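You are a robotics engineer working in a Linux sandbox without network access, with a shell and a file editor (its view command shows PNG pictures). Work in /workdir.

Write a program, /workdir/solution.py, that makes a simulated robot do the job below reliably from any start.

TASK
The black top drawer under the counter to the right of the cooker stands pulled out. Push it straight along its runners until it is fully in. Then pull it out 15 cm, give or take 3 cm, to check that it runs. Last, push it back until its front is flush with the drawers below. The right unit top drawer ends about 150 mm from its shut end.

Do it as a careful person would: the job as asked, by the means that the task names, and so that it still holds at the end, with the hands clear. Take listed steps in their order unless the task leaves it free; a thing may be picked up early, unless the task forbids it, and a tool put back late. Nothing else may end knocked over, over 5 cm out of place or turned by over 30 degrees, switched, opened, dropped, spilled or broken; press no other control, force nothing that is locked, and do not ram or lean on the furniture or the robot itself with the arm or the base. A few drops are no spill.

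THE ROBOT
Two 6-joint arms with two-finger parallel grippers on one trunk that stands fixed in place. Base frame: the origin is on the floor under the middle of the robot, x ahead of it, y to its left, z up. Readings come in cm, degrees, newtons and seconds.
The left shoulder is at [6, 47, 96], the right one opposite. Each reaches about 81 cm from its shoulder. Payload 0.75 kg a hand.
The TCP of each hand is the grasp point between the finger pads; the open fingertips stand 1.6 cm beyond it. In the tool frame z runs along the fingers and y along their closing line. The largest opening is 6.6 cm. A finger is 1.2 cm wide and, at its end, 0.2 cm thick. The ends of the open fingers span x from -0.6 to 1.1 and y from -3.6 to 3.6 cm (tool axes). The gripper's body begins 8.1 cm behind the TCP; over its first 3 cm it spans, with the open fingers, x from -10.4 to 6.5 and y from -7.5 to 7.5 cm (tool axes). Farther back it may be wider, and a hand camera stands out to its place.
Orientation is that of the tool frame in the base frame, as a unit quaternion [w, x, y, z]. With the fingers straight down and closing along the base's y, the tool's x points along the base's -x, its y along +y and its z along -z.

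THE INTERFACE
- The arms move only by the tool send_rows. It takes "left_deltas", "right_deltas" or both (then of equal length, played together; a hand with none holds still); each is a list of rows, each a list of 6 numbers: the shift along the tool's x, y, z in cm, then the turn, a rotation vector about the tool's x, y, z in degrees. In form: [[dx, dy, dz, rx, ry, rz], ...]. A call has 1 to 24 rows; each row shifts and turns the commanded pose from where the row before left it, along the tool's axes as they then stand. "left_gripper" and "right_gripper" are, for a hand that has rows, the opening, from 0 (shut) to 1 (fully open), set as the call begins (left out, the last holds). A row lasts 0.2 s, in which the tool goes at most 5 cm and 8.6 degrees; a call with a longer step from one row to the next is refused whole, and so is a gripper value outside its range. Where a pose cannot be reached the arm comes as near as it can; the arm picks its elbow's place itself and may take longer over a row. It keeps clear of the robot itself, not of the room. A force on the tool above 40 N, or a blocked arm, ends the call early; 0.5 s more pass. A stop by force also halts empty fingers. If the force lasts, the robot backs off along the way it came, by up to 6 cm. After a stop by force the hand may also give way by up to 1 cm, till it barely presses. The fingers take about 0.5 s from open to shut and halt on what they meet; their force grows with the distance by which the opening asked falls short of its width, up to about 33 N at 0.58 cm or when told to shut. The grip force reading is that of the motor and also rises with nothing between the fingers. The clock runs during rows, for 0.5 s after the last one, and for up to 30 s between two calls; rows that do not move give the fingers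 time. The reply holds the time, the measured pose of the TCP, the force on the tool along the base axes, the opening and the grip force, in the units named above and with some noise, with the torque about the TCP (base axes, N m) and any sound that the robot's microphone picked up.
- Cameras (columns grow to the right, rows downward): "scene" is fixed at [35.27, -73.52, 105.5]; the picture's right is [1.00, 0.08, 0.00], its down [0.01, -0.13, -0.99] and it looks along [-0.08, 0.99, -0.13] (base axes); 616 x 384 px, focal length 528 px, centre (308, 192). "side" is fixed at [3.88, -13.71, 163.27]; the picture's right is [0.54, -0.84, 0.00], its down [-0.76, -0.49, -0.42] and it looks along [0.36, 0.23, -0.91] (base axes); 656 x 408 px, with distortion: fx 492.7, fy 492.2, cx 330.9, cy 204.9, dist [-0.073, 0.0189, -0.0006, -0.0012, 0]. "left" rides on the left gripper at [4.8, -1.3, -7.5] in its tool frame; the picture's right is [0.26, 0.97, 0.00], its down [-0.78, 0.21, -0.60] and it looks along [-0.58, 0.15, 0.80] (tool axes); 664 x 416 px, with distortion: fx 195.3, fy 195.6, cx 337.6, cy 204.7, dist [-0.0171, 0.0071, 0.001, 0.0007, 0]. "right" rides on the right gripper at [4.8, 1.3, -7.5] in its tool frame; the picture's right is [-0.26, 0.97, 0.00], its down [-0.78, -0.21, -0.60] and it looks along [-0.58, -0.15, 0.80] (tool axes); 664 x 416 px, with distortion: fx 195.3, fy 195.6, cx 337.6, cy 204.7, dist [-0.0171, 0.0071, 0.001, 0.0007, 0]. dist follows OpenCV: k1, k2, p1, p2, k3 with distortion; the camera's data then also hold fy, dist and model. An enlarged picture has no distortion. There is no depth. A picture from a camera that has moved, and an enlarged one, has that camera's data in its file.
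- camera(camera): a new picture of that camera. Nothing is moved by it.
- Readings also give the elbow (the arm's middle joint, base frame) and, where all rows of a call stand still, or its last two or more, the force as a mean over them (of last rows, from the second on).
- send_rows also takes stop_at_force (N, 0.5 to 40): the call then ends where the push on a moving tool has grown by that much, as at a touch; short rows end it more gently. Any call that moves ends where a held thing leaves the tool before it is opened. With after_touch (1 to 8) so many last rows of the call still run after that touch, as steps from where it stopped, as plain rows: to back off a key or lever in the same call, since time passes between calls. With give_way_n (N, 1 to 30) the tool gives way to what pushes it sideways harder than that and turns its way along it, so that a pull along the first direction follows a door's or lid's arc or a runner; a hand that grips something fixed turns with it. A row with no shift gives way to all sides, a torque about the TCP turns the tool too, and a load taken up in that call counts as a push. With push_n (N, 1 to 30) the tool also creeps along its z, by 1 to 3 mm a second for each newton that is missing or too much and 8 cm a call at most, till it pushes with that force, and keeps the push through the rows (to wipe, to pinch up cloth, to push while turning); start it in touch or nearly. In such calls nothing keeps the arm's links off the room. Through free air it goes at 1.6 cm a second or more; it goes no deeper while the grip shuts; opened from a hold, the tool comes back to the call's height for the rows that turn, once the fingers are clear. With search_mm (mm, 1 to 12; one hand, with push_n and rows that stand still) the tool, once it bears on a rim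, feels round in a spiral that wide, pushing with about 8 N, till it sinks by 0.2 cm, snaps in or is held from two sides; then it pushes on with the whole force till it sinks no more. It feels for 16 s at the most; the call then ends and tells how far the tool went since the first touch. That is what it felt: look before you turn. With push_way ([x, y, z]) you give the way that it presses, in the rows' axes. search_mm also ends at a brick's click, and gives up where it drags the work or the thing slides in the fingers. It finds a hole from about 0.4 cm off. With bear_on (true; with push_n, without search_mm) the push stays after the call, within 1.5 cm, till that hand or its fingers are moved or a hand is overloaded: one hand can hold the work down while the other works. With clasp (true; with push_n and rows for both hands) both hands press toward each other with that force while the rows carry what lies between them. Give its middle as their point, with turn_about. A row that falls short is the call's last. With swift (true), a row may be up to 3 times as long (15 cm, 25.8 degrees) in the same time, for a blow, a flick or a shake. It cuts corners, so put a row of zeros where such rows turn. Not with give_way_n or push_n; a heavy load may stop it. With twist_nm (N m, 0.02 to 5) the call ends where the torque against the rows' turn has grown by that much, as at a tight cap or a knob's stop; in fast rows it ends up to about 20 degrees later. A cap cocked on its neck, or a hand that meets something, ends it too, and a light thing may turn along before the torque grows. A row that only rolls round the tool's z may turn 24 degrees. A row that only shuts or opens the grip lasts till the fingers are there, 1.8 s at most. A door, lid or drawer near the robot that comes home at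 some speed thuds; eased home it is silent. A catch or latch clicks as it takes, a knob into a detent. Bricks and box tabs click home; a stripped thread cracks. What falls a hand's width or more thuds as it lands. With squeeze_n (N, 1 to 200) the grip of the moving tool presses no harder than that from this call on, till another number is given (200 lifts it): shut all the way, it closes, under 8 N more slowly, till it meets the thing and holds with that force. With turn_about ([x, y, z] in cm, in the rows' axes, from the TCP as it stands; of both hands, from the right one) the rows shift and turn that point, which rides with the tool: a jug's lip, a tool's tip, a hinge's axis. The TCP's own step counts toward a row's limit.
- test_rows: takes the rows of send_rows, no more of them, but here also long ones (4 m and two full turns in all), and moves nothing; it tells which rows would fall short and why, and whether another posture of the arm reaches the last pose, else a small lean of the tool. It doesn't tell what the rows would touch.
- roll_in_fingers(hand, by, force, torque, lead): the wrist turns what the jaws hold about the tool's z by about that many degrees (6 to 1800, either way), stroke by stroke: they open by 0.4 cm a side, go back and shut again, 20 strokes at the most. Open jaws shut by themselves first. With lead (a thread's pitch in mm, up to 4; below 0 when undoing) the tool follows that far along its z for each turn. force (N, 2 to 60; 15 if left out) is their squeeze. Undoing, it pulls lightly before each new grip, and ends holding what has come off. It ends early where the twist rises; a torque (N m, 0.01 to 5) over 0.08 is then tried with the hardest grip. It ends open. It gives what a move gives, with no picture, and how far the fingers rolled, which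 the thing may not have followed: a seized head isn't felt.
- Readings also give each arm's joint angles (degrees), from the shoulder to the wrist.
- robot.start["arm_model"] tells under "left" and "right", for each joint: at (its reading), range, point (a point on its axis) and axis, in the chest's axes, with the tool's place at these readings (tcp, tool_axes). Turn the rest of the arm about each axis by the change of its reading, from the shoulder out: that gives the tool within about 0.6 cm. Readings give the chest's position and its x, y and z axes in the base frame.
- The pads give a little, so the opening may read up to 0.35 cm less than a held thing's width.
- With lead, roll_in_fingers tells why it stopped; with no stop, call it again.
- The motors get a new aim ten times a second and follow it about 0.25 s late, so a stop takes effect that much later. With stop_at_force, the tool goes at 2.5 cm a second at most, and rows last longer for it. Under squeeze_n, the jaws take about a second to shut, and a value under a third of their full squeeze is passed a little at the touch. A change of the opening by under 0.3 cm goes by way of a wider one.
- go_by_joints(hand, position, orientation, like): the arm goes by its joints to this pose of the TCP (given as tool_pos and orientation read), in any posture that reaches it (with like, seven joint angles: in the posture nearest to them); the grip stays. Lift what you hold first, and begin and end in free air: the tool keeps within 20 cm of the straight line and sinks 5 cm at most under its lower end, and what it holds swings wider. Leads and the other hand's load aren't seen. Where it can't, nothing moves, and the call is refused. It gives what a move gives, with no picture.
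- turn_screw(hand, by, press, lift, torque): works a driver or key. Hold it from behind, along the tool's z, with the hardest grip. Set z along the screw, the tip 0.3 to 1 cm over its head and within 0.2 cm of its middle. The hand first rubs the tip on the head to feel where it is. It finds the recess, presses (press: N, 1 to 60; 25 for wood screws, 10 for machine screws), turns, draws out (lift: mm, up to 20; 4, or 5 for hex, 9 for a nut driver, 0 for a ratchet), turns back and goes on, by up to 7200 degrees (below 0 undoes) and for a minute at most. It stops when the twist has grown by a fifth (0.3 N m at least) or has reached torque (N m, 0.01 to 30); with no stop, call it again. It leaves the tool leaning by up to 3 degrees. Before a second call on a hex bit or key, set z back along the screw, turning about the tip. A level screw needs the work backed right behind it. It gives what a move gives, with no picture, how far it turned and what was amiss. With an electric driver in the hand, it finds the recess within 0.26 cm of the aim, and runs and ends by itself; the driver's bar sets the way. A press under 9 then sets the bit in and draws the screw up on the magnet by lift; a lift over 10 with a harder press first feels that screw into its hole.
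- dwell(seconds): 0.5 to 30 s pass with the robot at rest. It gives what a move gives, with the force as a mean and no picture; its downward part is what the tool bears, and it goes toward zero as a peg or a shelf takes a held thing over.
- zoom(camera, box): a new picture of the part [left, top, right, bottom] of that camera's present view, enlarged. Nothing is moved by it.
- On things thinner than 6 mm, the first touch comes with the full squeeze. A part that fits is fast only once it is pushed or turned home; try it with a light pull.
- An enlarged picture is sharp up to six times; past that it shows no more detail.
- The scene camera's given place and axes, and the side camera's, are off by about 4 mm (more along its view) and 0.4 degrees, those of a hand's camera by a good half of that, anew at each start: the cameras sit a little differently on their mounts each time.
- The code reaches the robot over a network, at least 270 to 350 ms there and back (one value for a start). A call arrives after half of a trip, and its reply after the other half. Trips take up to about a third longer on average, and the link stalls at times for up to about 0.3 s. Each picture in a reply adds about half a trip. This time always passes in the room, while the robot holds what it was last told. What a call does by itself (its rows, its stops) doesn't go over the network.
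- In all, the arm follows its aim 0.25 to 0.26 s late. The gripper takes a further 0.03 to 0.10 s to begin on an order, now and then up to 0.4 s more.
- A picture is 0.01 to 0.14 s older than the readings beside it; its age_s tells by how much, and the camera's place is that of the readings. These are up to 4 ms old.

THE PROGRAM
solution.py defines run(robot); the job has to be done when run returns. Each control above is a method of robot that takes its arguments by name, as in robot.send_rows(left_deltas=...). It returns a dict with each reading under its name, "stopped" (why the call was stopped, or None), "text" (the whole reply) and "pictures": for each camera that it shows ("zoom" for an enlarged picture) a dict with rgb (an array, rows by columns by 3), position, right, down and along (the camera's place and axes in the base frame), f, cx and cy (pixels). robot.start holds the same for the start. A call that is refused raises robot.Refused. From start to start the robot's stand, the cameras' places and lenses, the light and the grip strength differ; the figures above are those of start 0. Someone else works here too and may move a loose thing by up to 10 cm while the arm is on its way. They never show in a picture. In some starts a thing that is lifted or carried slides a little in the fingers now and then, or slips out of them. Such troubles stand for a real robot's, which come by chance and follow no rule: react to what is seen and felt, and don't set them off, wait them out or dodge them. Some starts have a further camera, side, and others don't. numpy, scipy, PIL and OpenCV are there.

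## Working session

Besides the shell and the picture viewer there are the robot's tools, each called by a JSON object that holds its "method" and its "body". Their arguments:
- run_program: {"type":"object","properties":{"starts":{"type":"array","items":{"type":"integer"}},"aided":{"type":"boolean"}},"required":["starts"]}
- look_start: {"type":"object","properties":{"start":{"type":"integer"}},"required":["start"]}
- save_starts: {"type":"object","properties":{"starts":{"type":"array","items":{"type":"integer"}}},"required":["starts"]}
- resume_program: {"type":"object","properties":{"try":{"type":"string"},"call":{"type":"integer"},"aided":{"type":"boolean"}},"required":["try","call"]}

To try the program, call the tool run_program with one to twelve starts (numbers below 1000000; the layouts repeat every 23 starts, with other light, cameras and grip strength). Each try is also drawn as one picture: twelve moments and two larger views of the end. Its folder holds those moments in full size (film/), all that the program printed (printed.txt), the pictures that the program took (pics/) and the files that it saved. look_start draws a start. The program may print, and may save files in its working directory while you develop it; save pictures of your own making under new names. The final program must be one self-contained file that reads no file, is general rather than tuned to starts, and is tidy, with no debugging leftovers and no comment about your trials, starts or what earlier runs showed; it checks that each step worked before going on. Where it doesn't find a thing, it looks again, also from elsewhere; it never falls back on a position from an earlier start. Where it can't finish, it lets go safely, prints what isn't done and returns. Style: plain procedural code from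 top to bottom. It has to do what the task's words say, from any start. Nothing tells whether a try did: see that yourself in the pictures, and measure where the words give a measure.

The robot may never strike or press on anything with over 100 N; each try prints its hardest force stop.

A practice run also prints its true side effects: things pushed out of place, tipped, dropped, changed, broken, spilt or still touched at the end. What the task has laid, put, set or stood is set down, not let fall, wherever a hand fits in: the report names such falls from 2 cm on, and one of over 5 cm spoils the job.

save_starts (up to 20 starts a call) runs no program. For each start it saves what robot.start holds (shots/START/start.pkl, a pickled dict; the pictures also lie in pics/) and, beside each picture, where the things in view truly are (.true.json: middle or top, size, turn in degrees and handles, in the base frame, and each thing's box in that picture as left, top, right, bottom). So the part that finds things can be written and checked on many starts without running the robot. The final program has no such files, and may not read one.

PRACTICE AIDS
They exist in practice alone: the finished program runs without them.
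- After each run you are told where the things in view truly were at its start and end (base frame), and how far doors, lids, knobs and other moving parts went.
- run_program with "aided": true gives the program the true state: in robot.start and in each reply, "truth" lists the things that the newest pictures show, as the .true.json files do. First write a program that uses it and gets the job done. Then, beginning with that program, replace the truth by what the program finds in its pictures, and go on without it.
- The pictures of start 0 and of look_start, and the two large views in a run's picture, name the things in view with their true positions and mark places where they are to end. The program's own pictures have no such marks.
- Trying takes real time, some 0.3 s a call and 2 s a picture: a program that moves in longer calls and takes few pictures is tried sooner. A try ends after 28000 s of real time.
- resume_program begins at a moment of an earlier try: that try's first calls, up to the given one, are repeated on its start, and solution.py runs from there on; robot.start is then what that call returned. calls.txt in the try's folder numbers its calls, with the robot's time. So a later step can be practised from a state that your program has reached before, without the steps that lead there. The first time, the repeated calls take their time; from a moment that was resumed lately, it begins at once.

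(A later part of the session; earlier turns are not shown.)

View /workdir/m_scene0.png

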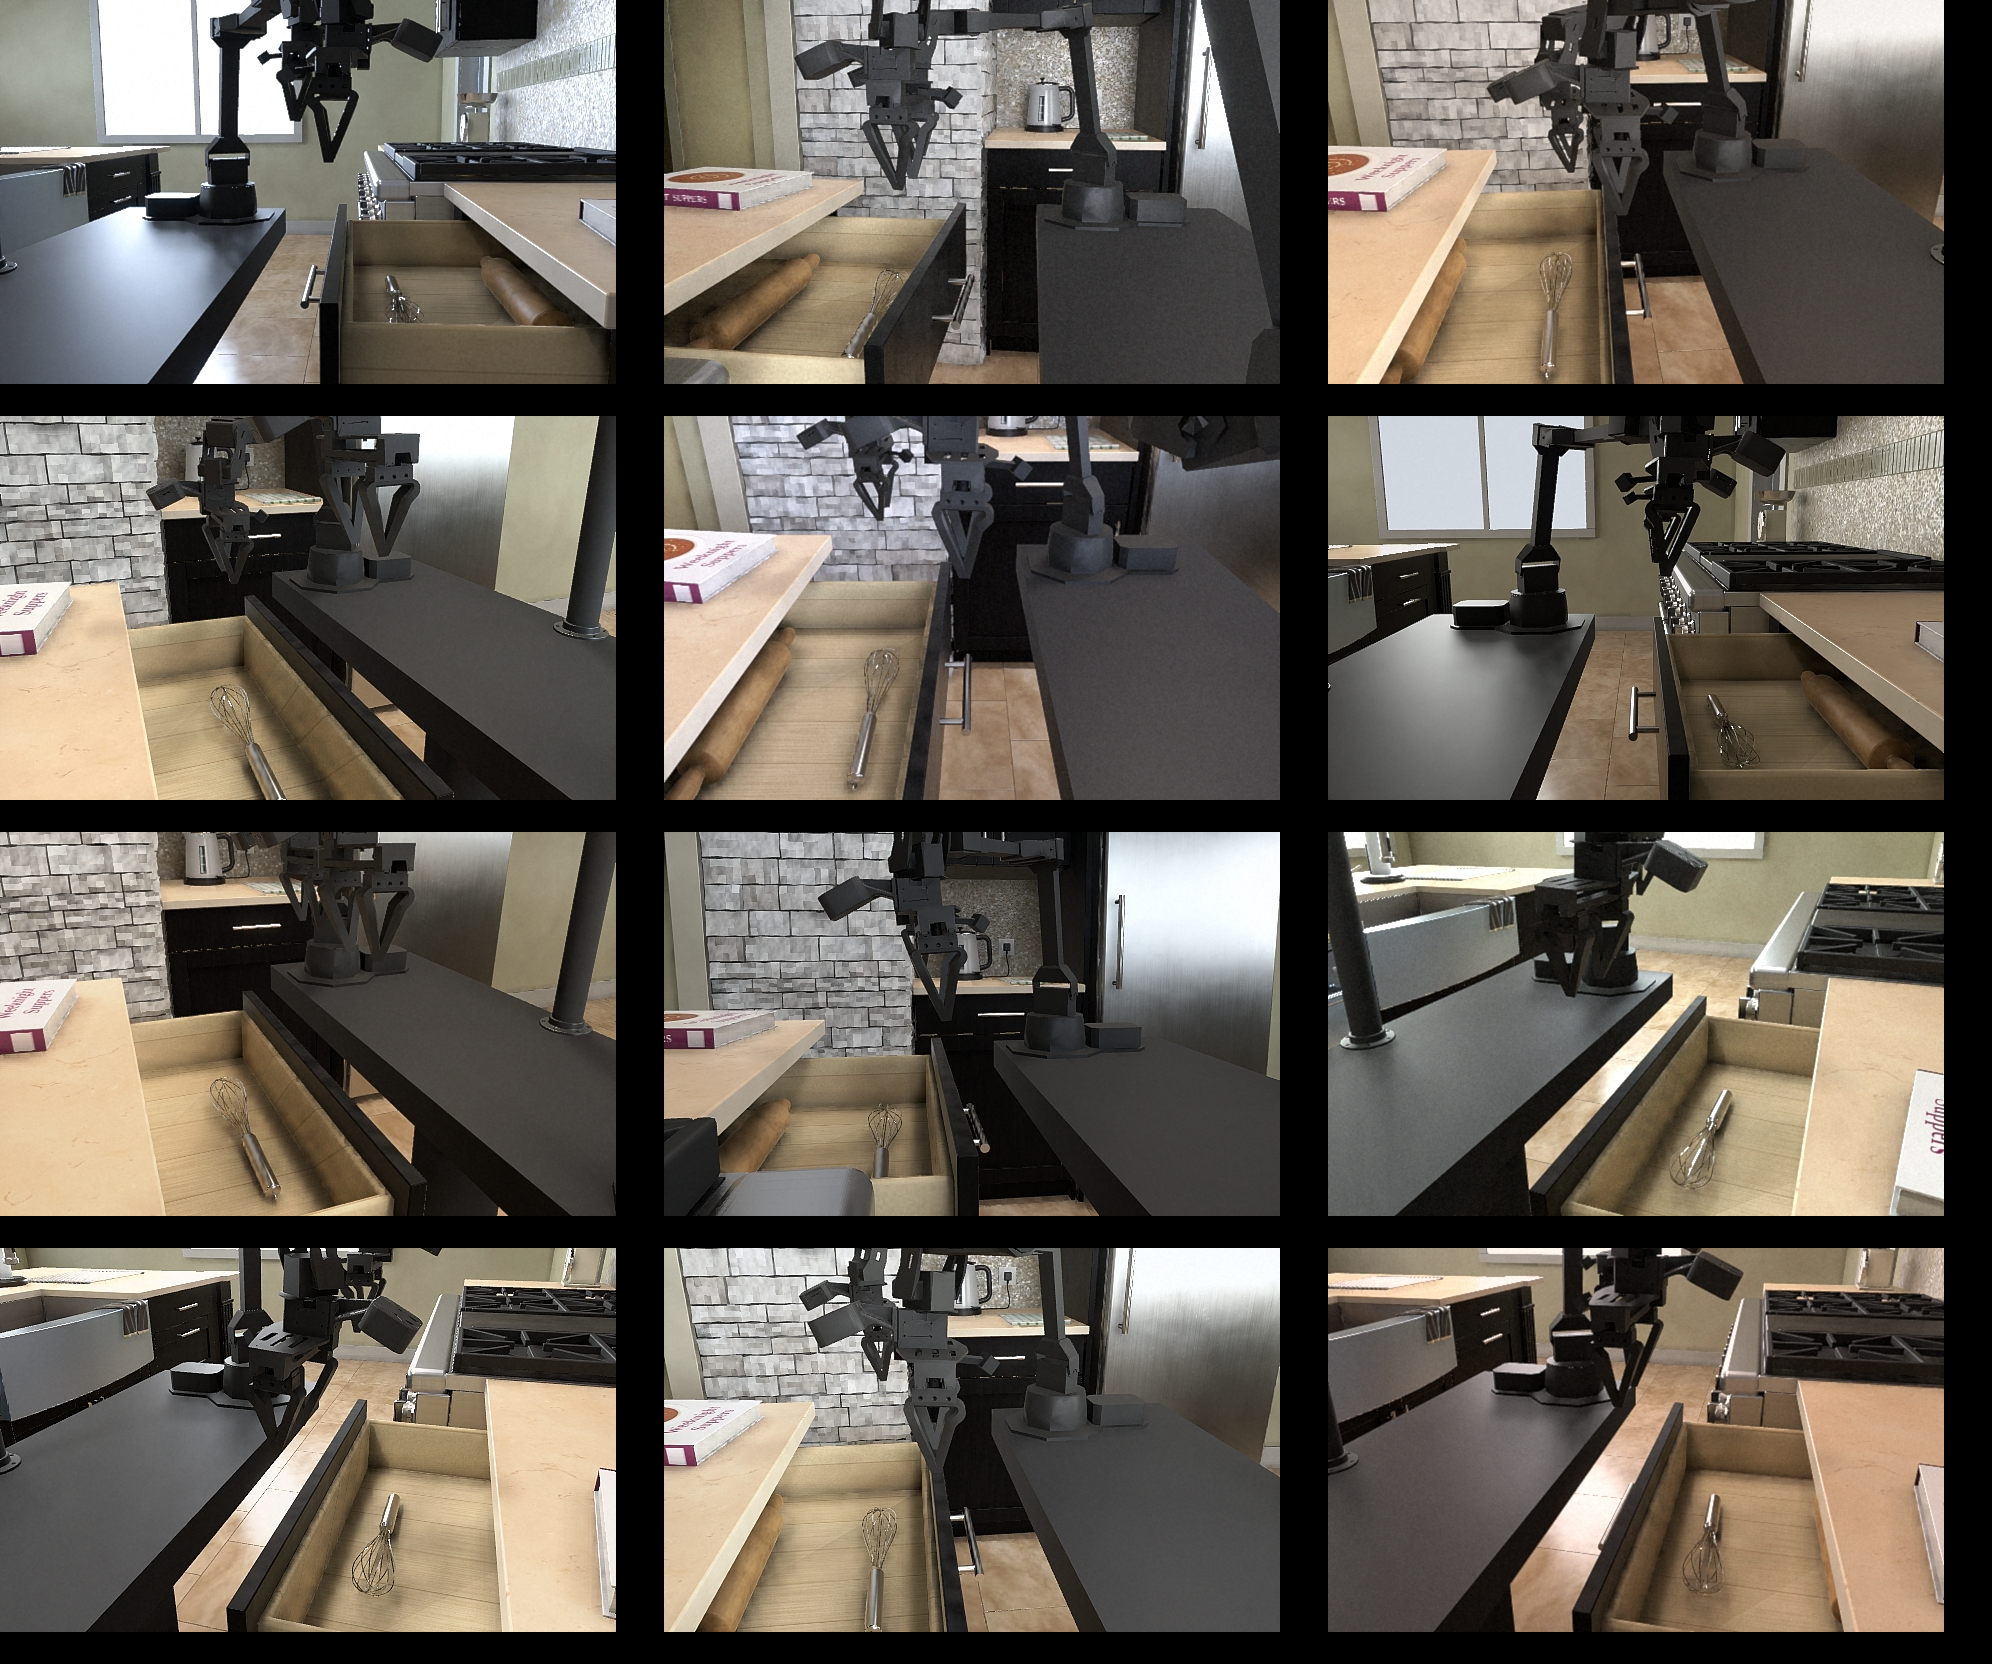

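View /workdir/m_side0.png

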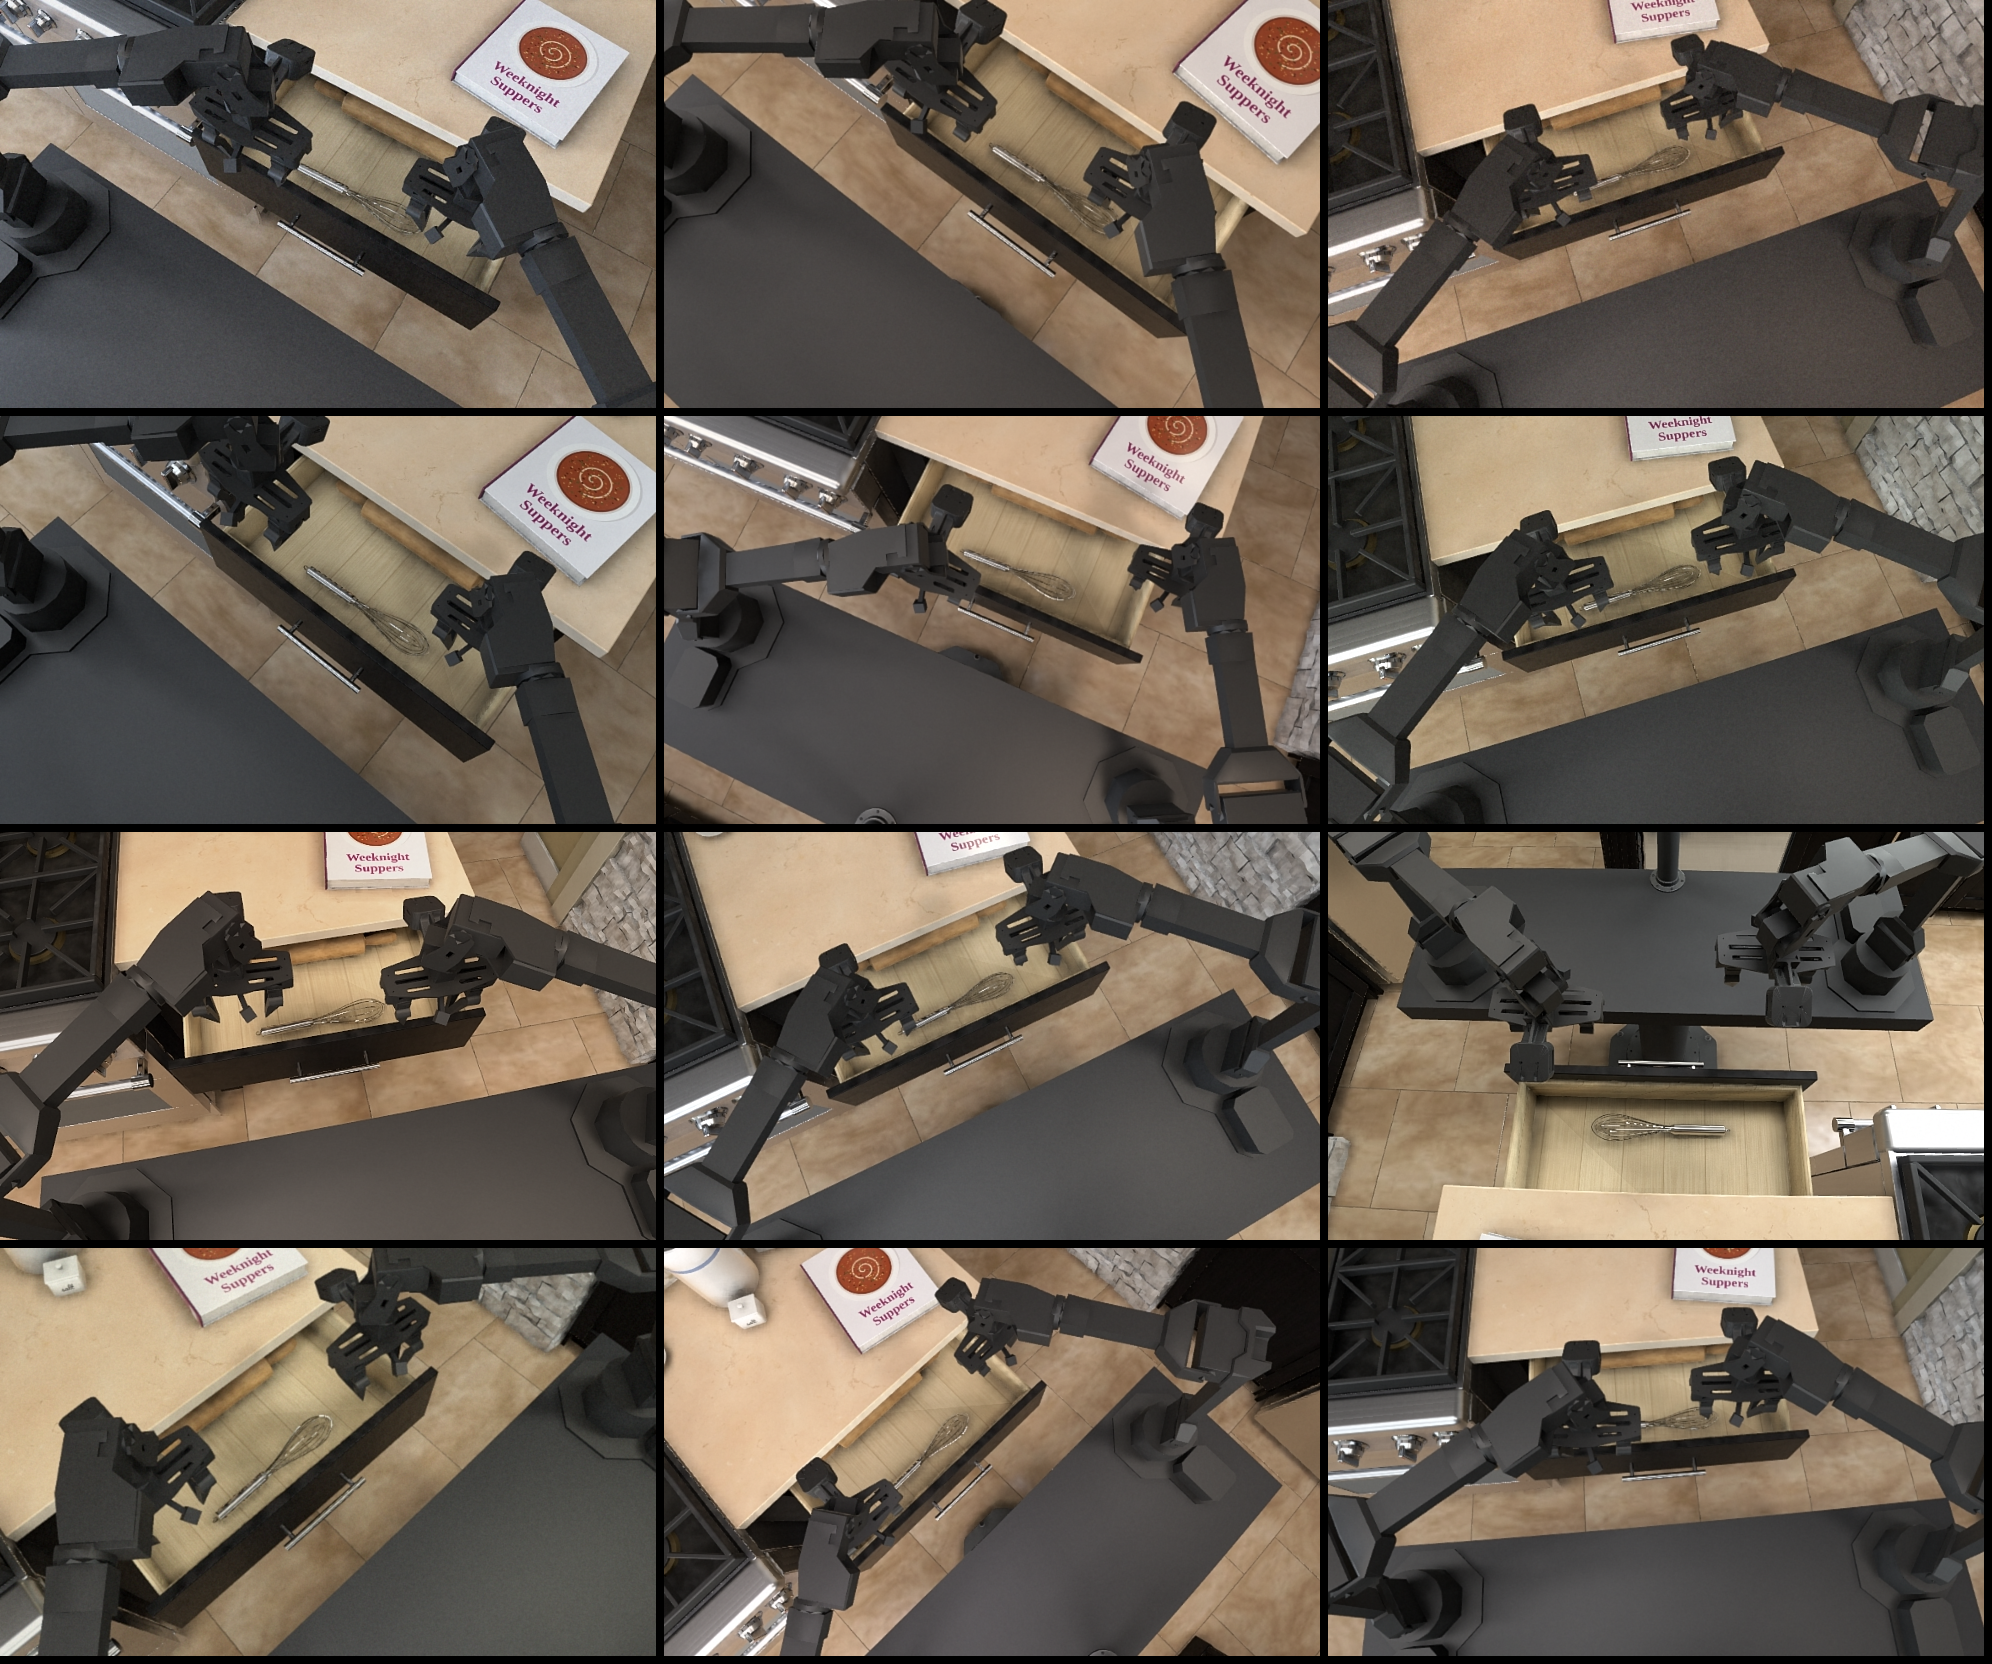

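View /workdir/m_left0.png

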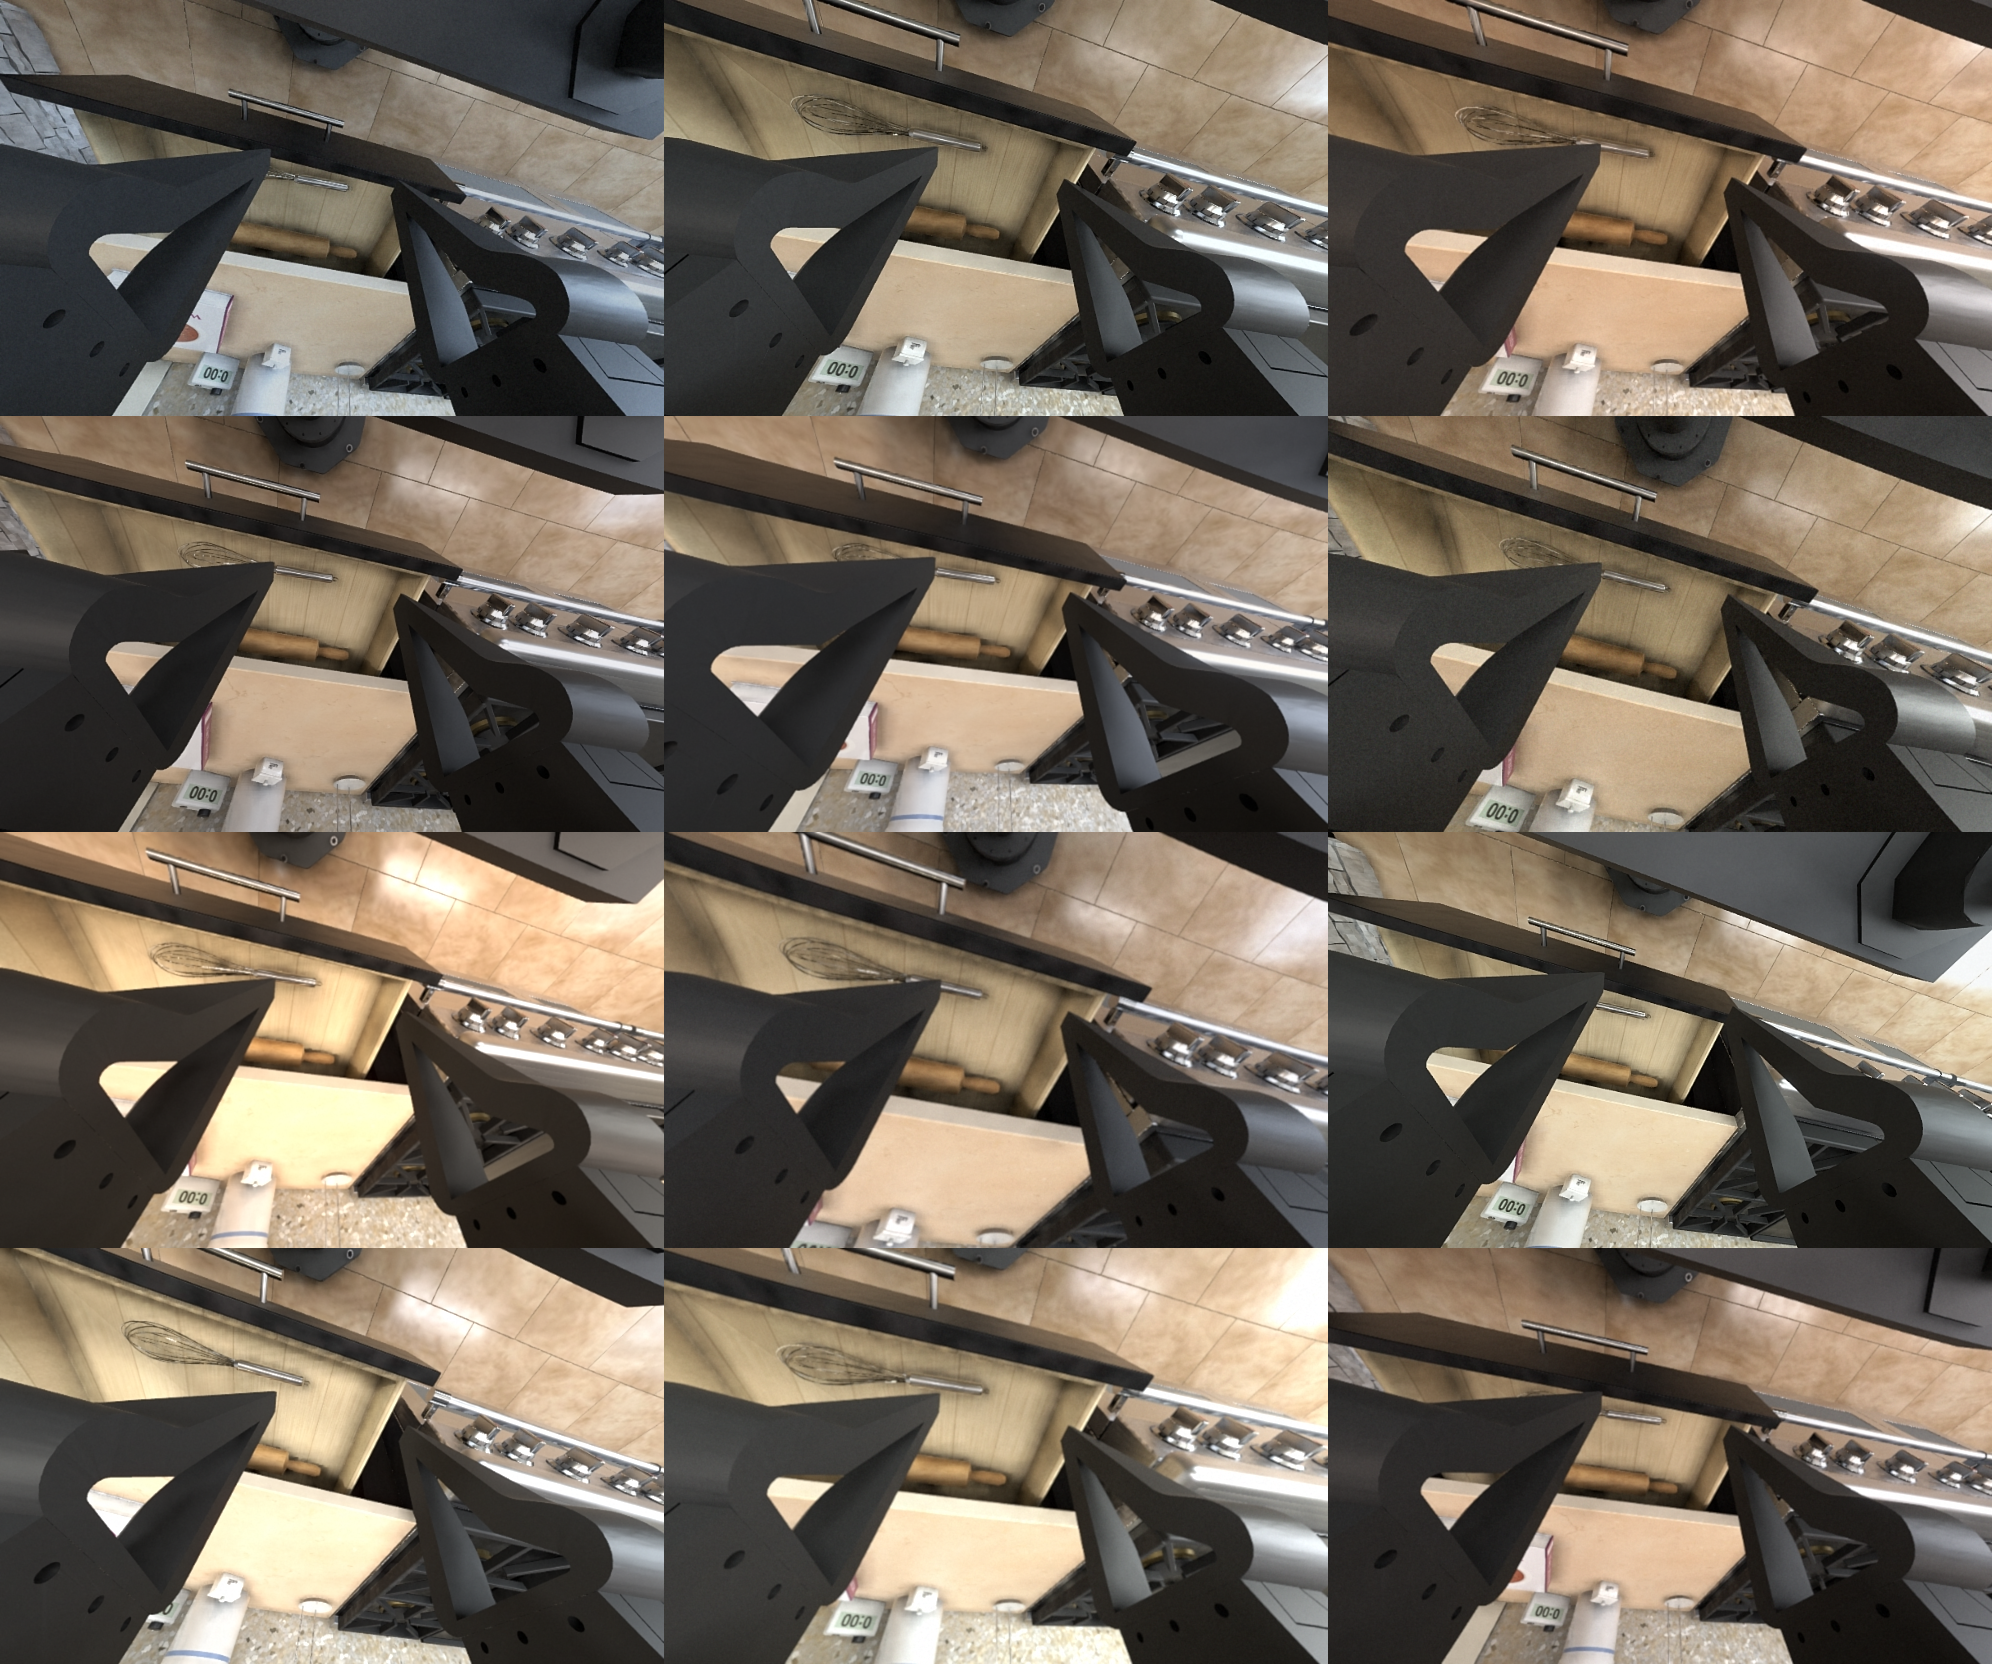

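```bash
cd /workdir; mkdir -p dev; cat > dev/geo.py <<'EOF'
import pickle, json, numpy as np, cv2
def load(i):
    return pickle.load(open(f'/workdir/shots/{i}/start.pkl','rb'))
def truth(i):
    for t in json.load(open(f'/workdir/shots/{i}/pics/000_scene.true.json'))['things']:
        if t['name']=='right unit top drawer': return t
def KR(p):
    K=np.array([[p['f'],0,p['cx']],[0,p.get('fy',p['f']),p['cy']],[0,0,1.]])
    R=np.array([p['right'],p['down'],p['along']],float)
    return K,R,np.array(p.get('dist',np.zeros(5)),float)
def proj(p,X):
    K,R,d=KR(p)
    Xc=(np.atleast_2d(X)-np.array(p['position']))@R.T
    return cv2.projectPoints(Xc.astype(float),np.zeros(3),np.zeros(3),K,d)[0].reshape(-1,2)
def ray(p,uv):
    K,R,d=KR(p)
    n=cv2.undistortPoints(np.array(uv,float).reshape(-1,1,2),K,d).reshape(-1,2)
    v=np.c_[n,np.ones(len(n))]@R
    return v/np.linalg.norm(v,axis=1)[:,None]
def onplane(p,uv,ax,val):
    v=ray(p,uv); o=np.array(p['position'])
    return o+v*((val-o[ax])/v[:,ax])[:,None]
EOF
python3 -c "
import sys; sys.path.insert(0,'dev')
from geo import *
ims=[]
for i,box in [(0,(240,170,616,384)),(5,(220,160,596,374))]:
    s=load(i); p=s['pictures']['scene']; y=truth(i)['handles'][0][1]
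    im=cv2.resize(p['rgb'][box[1]:box[3],box[0]:box[2]],None,fx=4,fy=4,interpolation=cv2.INTER_CUBIC)
    im=(255*(im/255.)**0.6).astype(np.uint8)
    def L(a,b,c):
        q=(proj(p,np.array([a,b],float))-box[:2]+.5)*4
        cv2.line(im,tuple(q[0].astype(int)),tuple(q[1].astype(int)),c,1)
    L([28.6,y-8,80.9],[28.6,y+8,80.9],(255,0,0))
    L([32,y-30,88],[32,y+30,88],(0,255,0))
    L([55,y-32,92],[55,y+32,92],(0,255,0))
    L([16,-50,83],[16,57,83],(0,255,255))
    ims.append(im)
cv2.imwrite('v.png',np.vstack(ims)[...,::-1])
"
```

```text
(no output)
```

View /workdir/v.png

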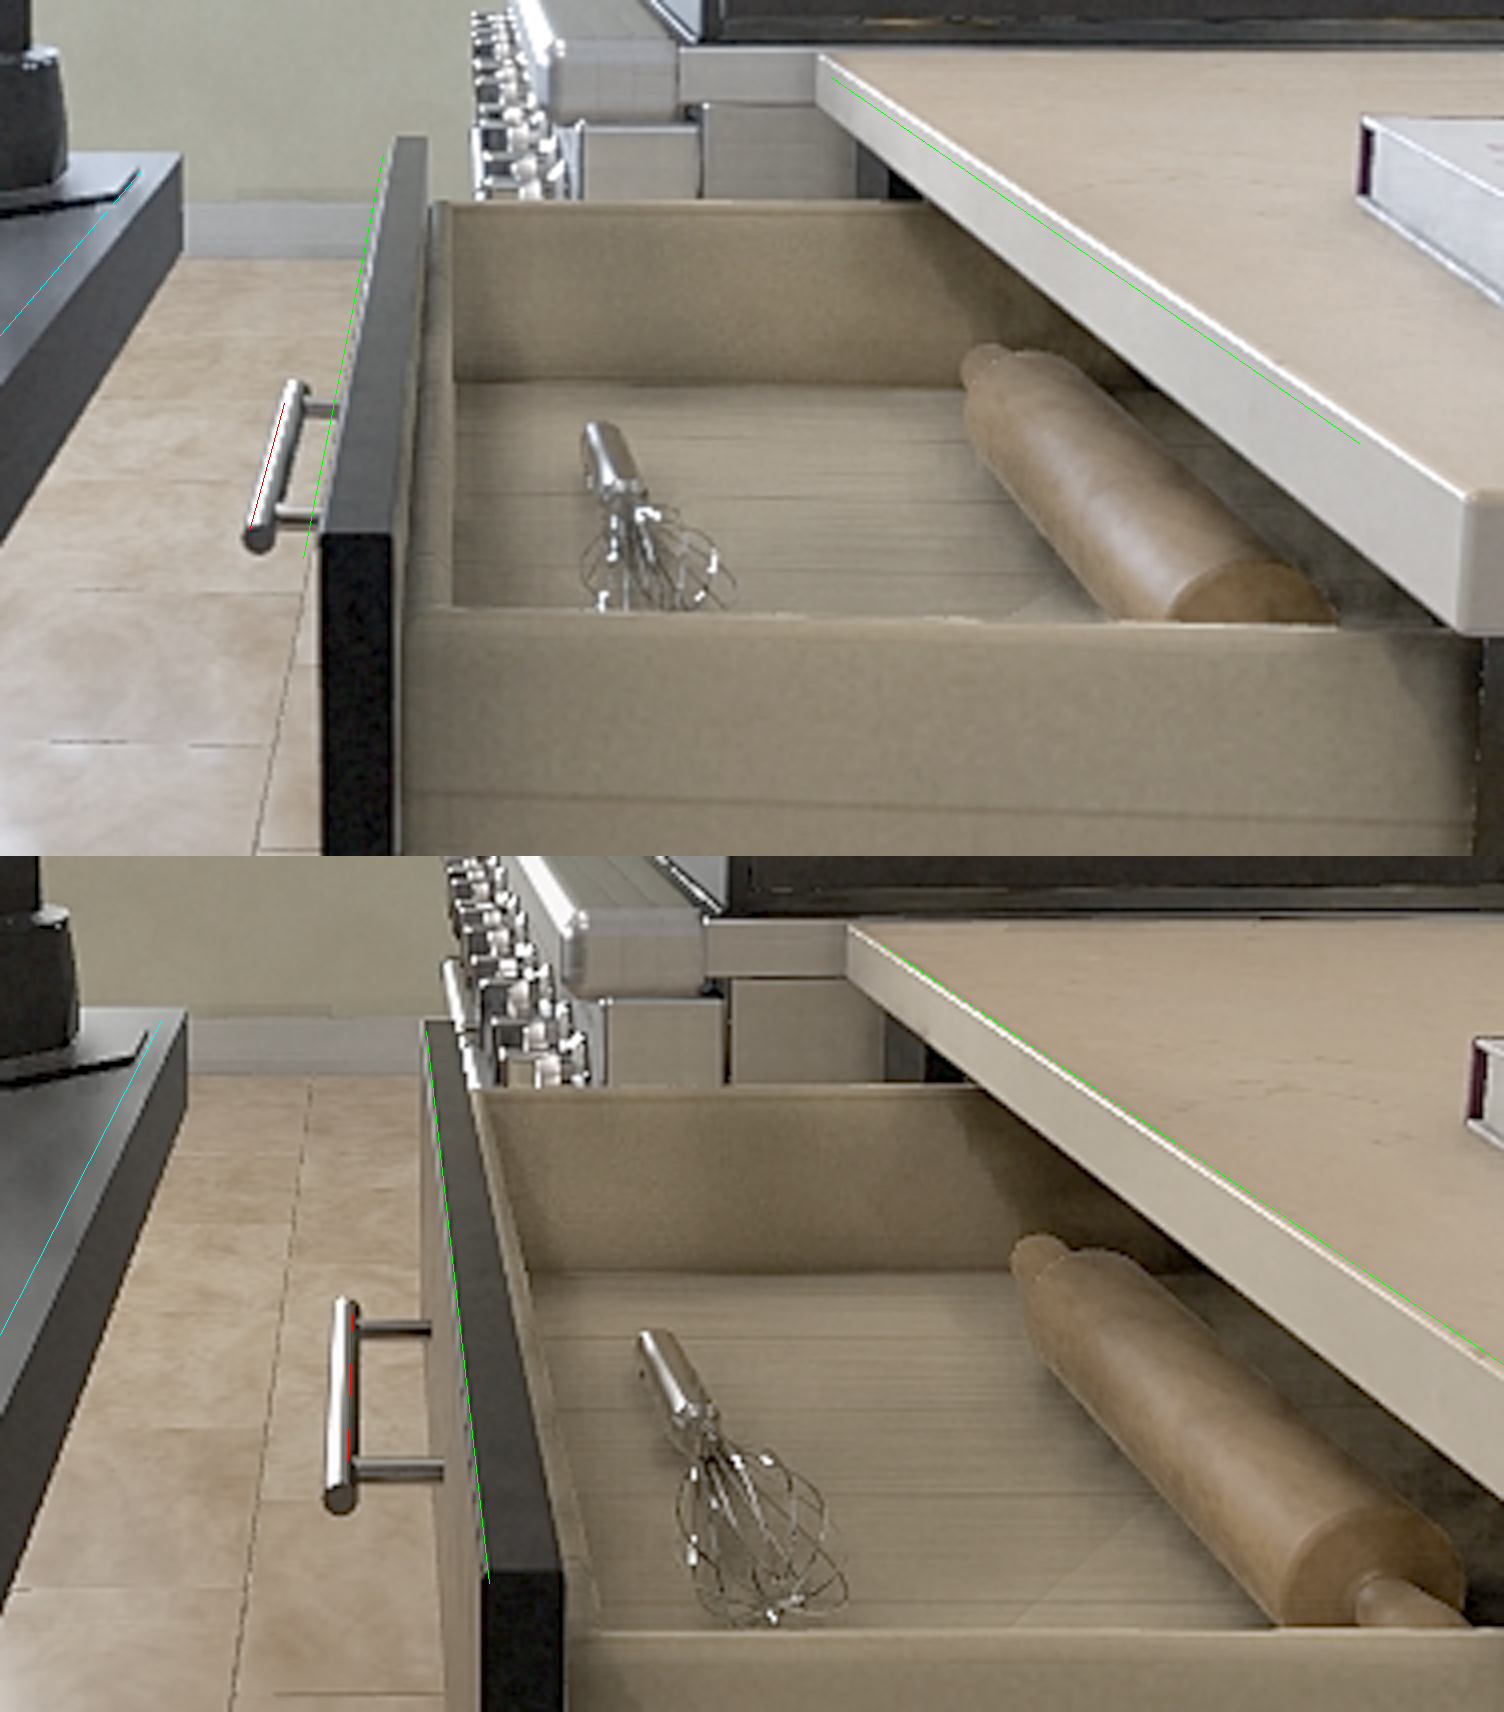

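```bash
cd /workdir; cat > dev/kin.py <<'EOF'
import numpy as np
from scipy.spatial.transform import Rotation as Ro
from scipy.optimize import least_squares
def fk(m,q,chest=np.array([0,0,96.])):
    R=np.eye(3); t=np.zeros(3); pts=[]
    for k in range(7):
        p=np.array(m['point'][k]); a=np.array(m['axis'][k])
        pts.append(R@p+t+chest)
        if np.linalg.norm(a)<.5: continue
        Rk=Ro.from_rotvec(a/np.linalg.norm(a)*np.radians(q[k]-m['at'][k])).as_matrix()
        t=t+R@(p-Rk@p); R=R@Rk
    return R@np.array(m['tcp'])+t+chest, R@np.array(m['tool_axes']).T, np.array(pts)
def ik(m,p,R,q0):
    idx=[0,1,3,4,5,6]
    rg=np.array(m['range'])[idx]
    def f(v):
        q=np.zeros(7); q[idx]=v
        a,B,_=fk(m,q)
        return np.r_[a-p,20*Ro.from_matrix(B.T@R).as_rotvec()]
    r=least_squares(f,np.array(q0)[idx],bounds=(rg[:,0],rg[:,1]))
    q=np.zeros(7); q[idx]=r.x
    return q,np.linalg.norm(r.fun)
def grip_R(side,th,ph):
    th,ph=np.radians([th,ph])
    z0=np.array([np.sin(th),0,-np.cos(th)]); y=side*np.array([np.cos(th),0,np.sin(th)])
    z=np.cos(ph)*z0+np.sin(ph)*np.array([0,-side,0])
    return np.c_[np.cross(y,z),y,z]
EOF
python3 -c "
import sys; sys.path.insert(0,'dev')
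from geo import *; from kin import *
np.set_printoptions(precision=1,suppress=True,linewidth=200)
s=load(0); m=s['arm_model']['left']
for th,ph in [(45,0),(45,15),(45,30),(55,15),(55,30)]:
  print(th,ph)
  for y in (4.5,-0.5,-5.5):
    q=np.array(m['at']);q[6]-=90
    for x in (28.6,41,53.6):
        R=grip_R(1,th,ph)
        q,e=ik(m,np.array([x,y,80.9]),R,q)
        print('  ',y,x,q,round(e,2),'wrist',fk(m,q)[2][5])
"
```

```text
45 0
   4.5 28.6 [ 78.7  36.3   0.   99.8 -60.6  52.8  31.3] 0.0 wrist [14.5  4.5 95. ]
   4.5 41 [ 63.8  41.8   0.   88.4 -61.9  46.1  17.6] 0.0 wrist [26.9  4.5 95. ]
   4.5 53.6 [ 51.8  53.4   0.   64.7 -53.   44.1  -4.5] 0.0 wrist [39.5  4.5 95. ]
   -0.5 28.6 [ 79.9  43.2   0.   85.6 -55.7  57.4  24.2] 0.0 wrist [14.5 -0.5 95. ]
   -0.5 41 [ 66.3  49.1   0.   73.3 -55.6  51.7  10.2] 0.0 wrist [26.9 -0.5 95. ]
   -0.5 53.6 [ 54.8  63.5   0.   44.  -46.3  53.1 -12.7] 0.0 wrist [39.5 -0.5 95. ]
   -5.5 28.6 [ 80.8  51.5   0.   68.4 -51.4  63.2  16.6] 0.0 wrist [14.5 -5.5 95. ]
   -5.5 41 [ 68.3  58.9   0.   53.5 -49.8  59.3   1.8] 0.0 wrist [26.9 -5.5 95. ]
   -5.5 53.6 [ 57.1  70.    0.   30.8 -43.7  55.8 -16.6] 1.93 wrist [38.5 -3.1 95. ]
45 15
   4.5 28.6 [ 76.5  31.    0.  112.5 -82.8  37.5  50.5] 0.0 wrist [15.   9.7 94.5]
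   4.5 41 [ 60.2  36.5   0.  100.7 -83.8  27.9  36.8] 0.0 wrist [27.4  9.7 94.5]
   4.5 53.6 [ 47.7  47.2   0.   78.3 -61.9  22.1   3.7] 0.0 wrist [40.   9.7 94.5]
   -0.5 28.6 [ 78.1  36.9   0.  100.  -73.7  39.8  40.4] 0.0 wrist [15.   4.7 94.5]
   -0.5 41 [ 63.2  42.5   0.   88.1 -71.2  31.4  24.8] 0.0 wrist [27.4  4.7 94.5]
   -0.5 53.6 [ 51.3  54.2   0.   63.9 -50.6  28.7  -6.8] 0.0 wrist [40.   4.7 94.5]
   -5.5 28.6 [ 79.3  43.6   0.   85.8 -65.4  43.3  30.4] 0.0 wrist [15.  -0.3 94.5]
   -5.5 41 [ 65.7  49.8   0.   73.2 -60.4  36.4  13.6] 0.0 wrist [27.4 -0.3 94.5]
   -5.5 53.6 [ 54.3  64.5   0.   43.  -40.8  38.3 -17. ] 0.0 wrist [40.  -0.3 94.5]
45 30
   4.5 28.6 [  72.3   28.8    0.   122.4 -123.3   31.1   85.9] 0.0 wrist [16.4 14.5 93.1]
   4.5 41 [  55.    34.6    0.   109.1 -139.2   19.3   87.2] 0.0 wrist [28.8 14.5 93.1]
   4.5 53.6 [  42.6   45.2    0.    86.  -141.5    4.3   80.2] 0.0 wrist [41.4 14.5 93.1]
   -0.5 28.6 [  74.6   33.8    0.   111.  -110.7   29.3   73.4] 0.0 wrist [16.4  9.5 93.1]
   -0.5 41 [  58.7   39.6    0.    98.1 -117.6   17.4   67.5] 0.0 wrist [28.8  9.5 93.1]
   -0.5 53.6 [ 46.7  50.8   0.   74.3 -63.6   6.6   4.5] 0.0 wrist [41.4  9.5 93.1]
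   -5.5 28.6 [ 76.3  39.4   0.   98.5 -96.8  28.7  59.1] 0.0 wrist [16.4  4.5 93.1]
   -5.5 41 [ 61.8  45.5   0.   85.4 -92.8  17.7  43.8] 0.0 wrist [28.8  4.5 93.1]
   -5.5 53.6 [ 50.2  58.1   0.   59.1 -38.4  14.1 -19.1] 0.0 wrist [41.4  4.5 93.1]
55 15
   4.5 28.6 [ 79.7  34.6   0.  113.1 -93.   47.2  60.3] 0.0 wrist [12.8  9.7 92. ]
   4.5 41 [  62.8   39.     0.   103.  -101.9   36.8   53.8] 0.0 wrist [25.2  9.7 92. ]
   4.5 53.6 [ 49.6  48.2   0.   82.6 -95.8  25.9  35.4] 0.0 wrist [37.8  9.7 92. ]
   -0.5 28.6 [ 80.9  40.    0.  100.6 -85.5  48.   50.7] 0.0 wrist [12.8  4.7 92. ]
   -0.5 41 [ 65.6  44.6   0.   90.5 -90.6  37.9  42.1] 0.0 wrist [25.2  4.7 92. ]
   -0.5 53.6 [ 53.1  54.7   0.   68.8 -79.7  29.1  19.7] 0.0 wrist [37.8  4.7 92. ]
   -5.5 28.6 [ 81.8  46.4   0.   86.5 -78.2  49.7  40.7] 0.0 wrist [12.8 -0.3 92. ]
   -5.5 41 [ 67.9  51.4   0.   75.7 -79.5  40.3  29.8] 0.0 wrist [25.2 -0.3 92. ]
   -5.5 53.6 [ 56.1  63.7   0.   49.9 -64.4  34.7   3.5] 0.0 wrist [37.8 -0.3 92. ]
55 30
   4.5 28.6 [  75.5   32.5    0.   123.  -125.1   43.4   86.2] 0.0 wrist [14.4 14.5 90.8]
   4.5 41 [  57.4   37.1    0.   111.2 -142.1   32.3   87.4] 0.0 wrist [26.8 14.5 90.8]
   4.5 53.6 [  44.2   46.3    0.    89.7 -153.2   17.7   88.1] 0.0 wrist [39.4 14.5 90.8]
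   -0.5 28.6 [  77.3   36.9    0.   111.6 -116.3   40.6   76.6] 0.0 wrist [14.4  9.5 90.8]
   -0.5 41 [  61.    41.7    0.   100.2 -129.2   29.2   75.8] 0.0 wrist [26.8  9.5 90.8]
   -0.5 53.6 [  48.3   51.5    0.    78.2 -128.7   14.7   65.5] 0.0 wrist [39.4  9.5 90.8]
   -5.5 28.6 [  78.8   42.2    0.    99.  -106.6   38.7   65.5] 0.0 wrist [14.4  4.5 90.8]
   -5.5 41 [  63.9   47.3    0.    87.6 -113.8   27.2   60.8] 0.0 wrist [26.8  4.5 90.8]
   -5.5 53.6 [ 51.8  58.3   0.   63.7 -94.4  14.5  32.2] 0.0 wrist [39.4  4.5 90.8]
```

```bash
cd /workdir; cat > solution.py <<'EOF'
import pickle, time
import numpy as np
from scipy.spatial.transform import Rotation as Ro
np.set_printoptions(precision=2, suppress=True, linewidth=200)
SIDE = {"left": 1, "right": -1}
cmd = {}
log = []

def pose(r, hand):
    w, x, y, z = r[hand + "_orientation"]
    return np.array(r[hand + "_tool_pos"], float), Ro.from_quat([x, y, z, w]).as_matrix()

def attitude(hand, th, ph=10):
    s = SIDE[hand]
    th, ph = np.radians([th, ph])
    y = s * np.array([np.cos(th), 0, np.sin(th)])
    z = np.cos(ph) * np.array([np.sin(th), 0, -np.cos(th)]) + np.sin(ph) * np.array([0, -s, 0])
    return np.c_[np.cross(y, z), y, z]

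def goto(robot, hand, p, R, step=3.0, turn=7.0, tag="", **kw):
    p0, R0 = cmd[hand]
    p = np.array(p, float)
    rv = Ro.from_matrix(R0.T @ R).as_rotvec()
    n = max(1, int(np.ceil(max(np.linalg.norm(p - p0) / step, np.degrees(np.linalg.norm(rv)) / turn))))
    rows = []
    for k in range(n):
        Rk = R0 @ Ro.from_rotvec(rv * k / n).as_matrix()
        rows.append([float(v) for v in np.r_[Rk.T @ (p - p0) / n, np.degrees(rv) / n]])
    for k in range(0, n, 24):
        r = robot.send_rows(**{hand + "_deltas": rows[k:k + 24]}, **kw)
        if r["stopped"]:
            break
    cmd[hand] = (p, R)
    pm, Rm = pose(r, hand)
    print(tag, hand, "t", r["t"], "cmd", p, "err", pm - p, np.degrees(Ro.from_matrix(Rm @ R.T).as_rotvec()), "F", r[hand + "_force"], "open", r[hand + "_opening"], r[hand + "_finger_force"], "stop", r["stopped"], list(r["pictures"]))
    if r["stopped"]:
        print(r["text"])
        cmd[hand] = (pm, Rm)
    return r

def shot(robot, cam, tag):
    r = robot.camera(camera=cam)
    log.append((tag, cam, r))
    pickle.dump(log, open("log.pkl", "wb"))
    return r

def handle(r):
    for t in r["truth"]:
        if t["name"] == "right unit top drawer":
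            return np.array(t["handles"][0]), t["now"]

def run(robot):
    r = robot.start
    H, now = handle(r)
    hand = "left" if H[1] > 0 else "right"
    other = "right" if hand == "left" else "left"
    s = SIDE[hand]
    for h in SIDE:
        cmd[h] = pose(r, h)
    r = goto(robot, other, [26, -s * 36, 112], cmd[other][1], tag="park")
    print(r["text"]); print(r.keys())
    down = np.diag([-1., 1, -1])
    goto(robot, hand, [24, H[1] + s * 5, 104], down, tag="look0")
    shot(robot, hand, "down1")
    R = attitude(hand, 40)
    goto(robot, hand, H + [-6, s * 5, 20], R, tag="look1")
    shot(robot, hand, "far")
    goto(robot, hand, H + [-6, s * 5, 11], R, tag="look2")
    shot(robot, hand, "near")
    shot(robot, "scene", "near")
    tip = H + [0.5, 0, 4]
    goto(robot, hand, tip - 1.6 * R[:, 2], R, tag="pre", **{hand + "_gripper": 0.0})
    shot(robot, hand, "pre")
    shot(robot, "scene", "pre")
    x = 0.5
    for k in range(14):
        x += 2.0 if x < 24 else 1.0
        th = np.interp(x, [4, 17], [40, 65])
        R = attitude(hand, th)
        r = goto(robot, hand, H + [x, 0, 4] - 1.6 * R[:, 2], R, step=0.5, tag="push")
        if k % 3 == 1:
            r = shot(robot, "scene", "push")
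            print("   now", handle(r))
    for k in range(6):
        x += 0.7
        r = goto(robot, hand, H + [x, 0, 4] - 1.6 * R[:, 2], R, step=0.2, tag="push")
        print(r["text"])
        r = shot(robot, "scene", "push")
        print("   now", handle(r))
        if abs(r[hand + "_force"][0]) > 25:
            break
    goto(robot, hand, H + [x - 8, 0, 5], R, tag="back")
    H2 = H + [25, 0, 0]
    R = attitude(hand, 55)
    goto(robot, hand, H2 - 14 * R[:, 2] + [0, s * 5, 0], R, tag="look", **{hand + "_gripper": 1.0})
    shot(robot, hand, "shut")
    shot(robot, other, "shut")
    shot(robot, "scene", "shut")
    shot(robot, "side", "shut")
EOF
```

```text
(no output)
```

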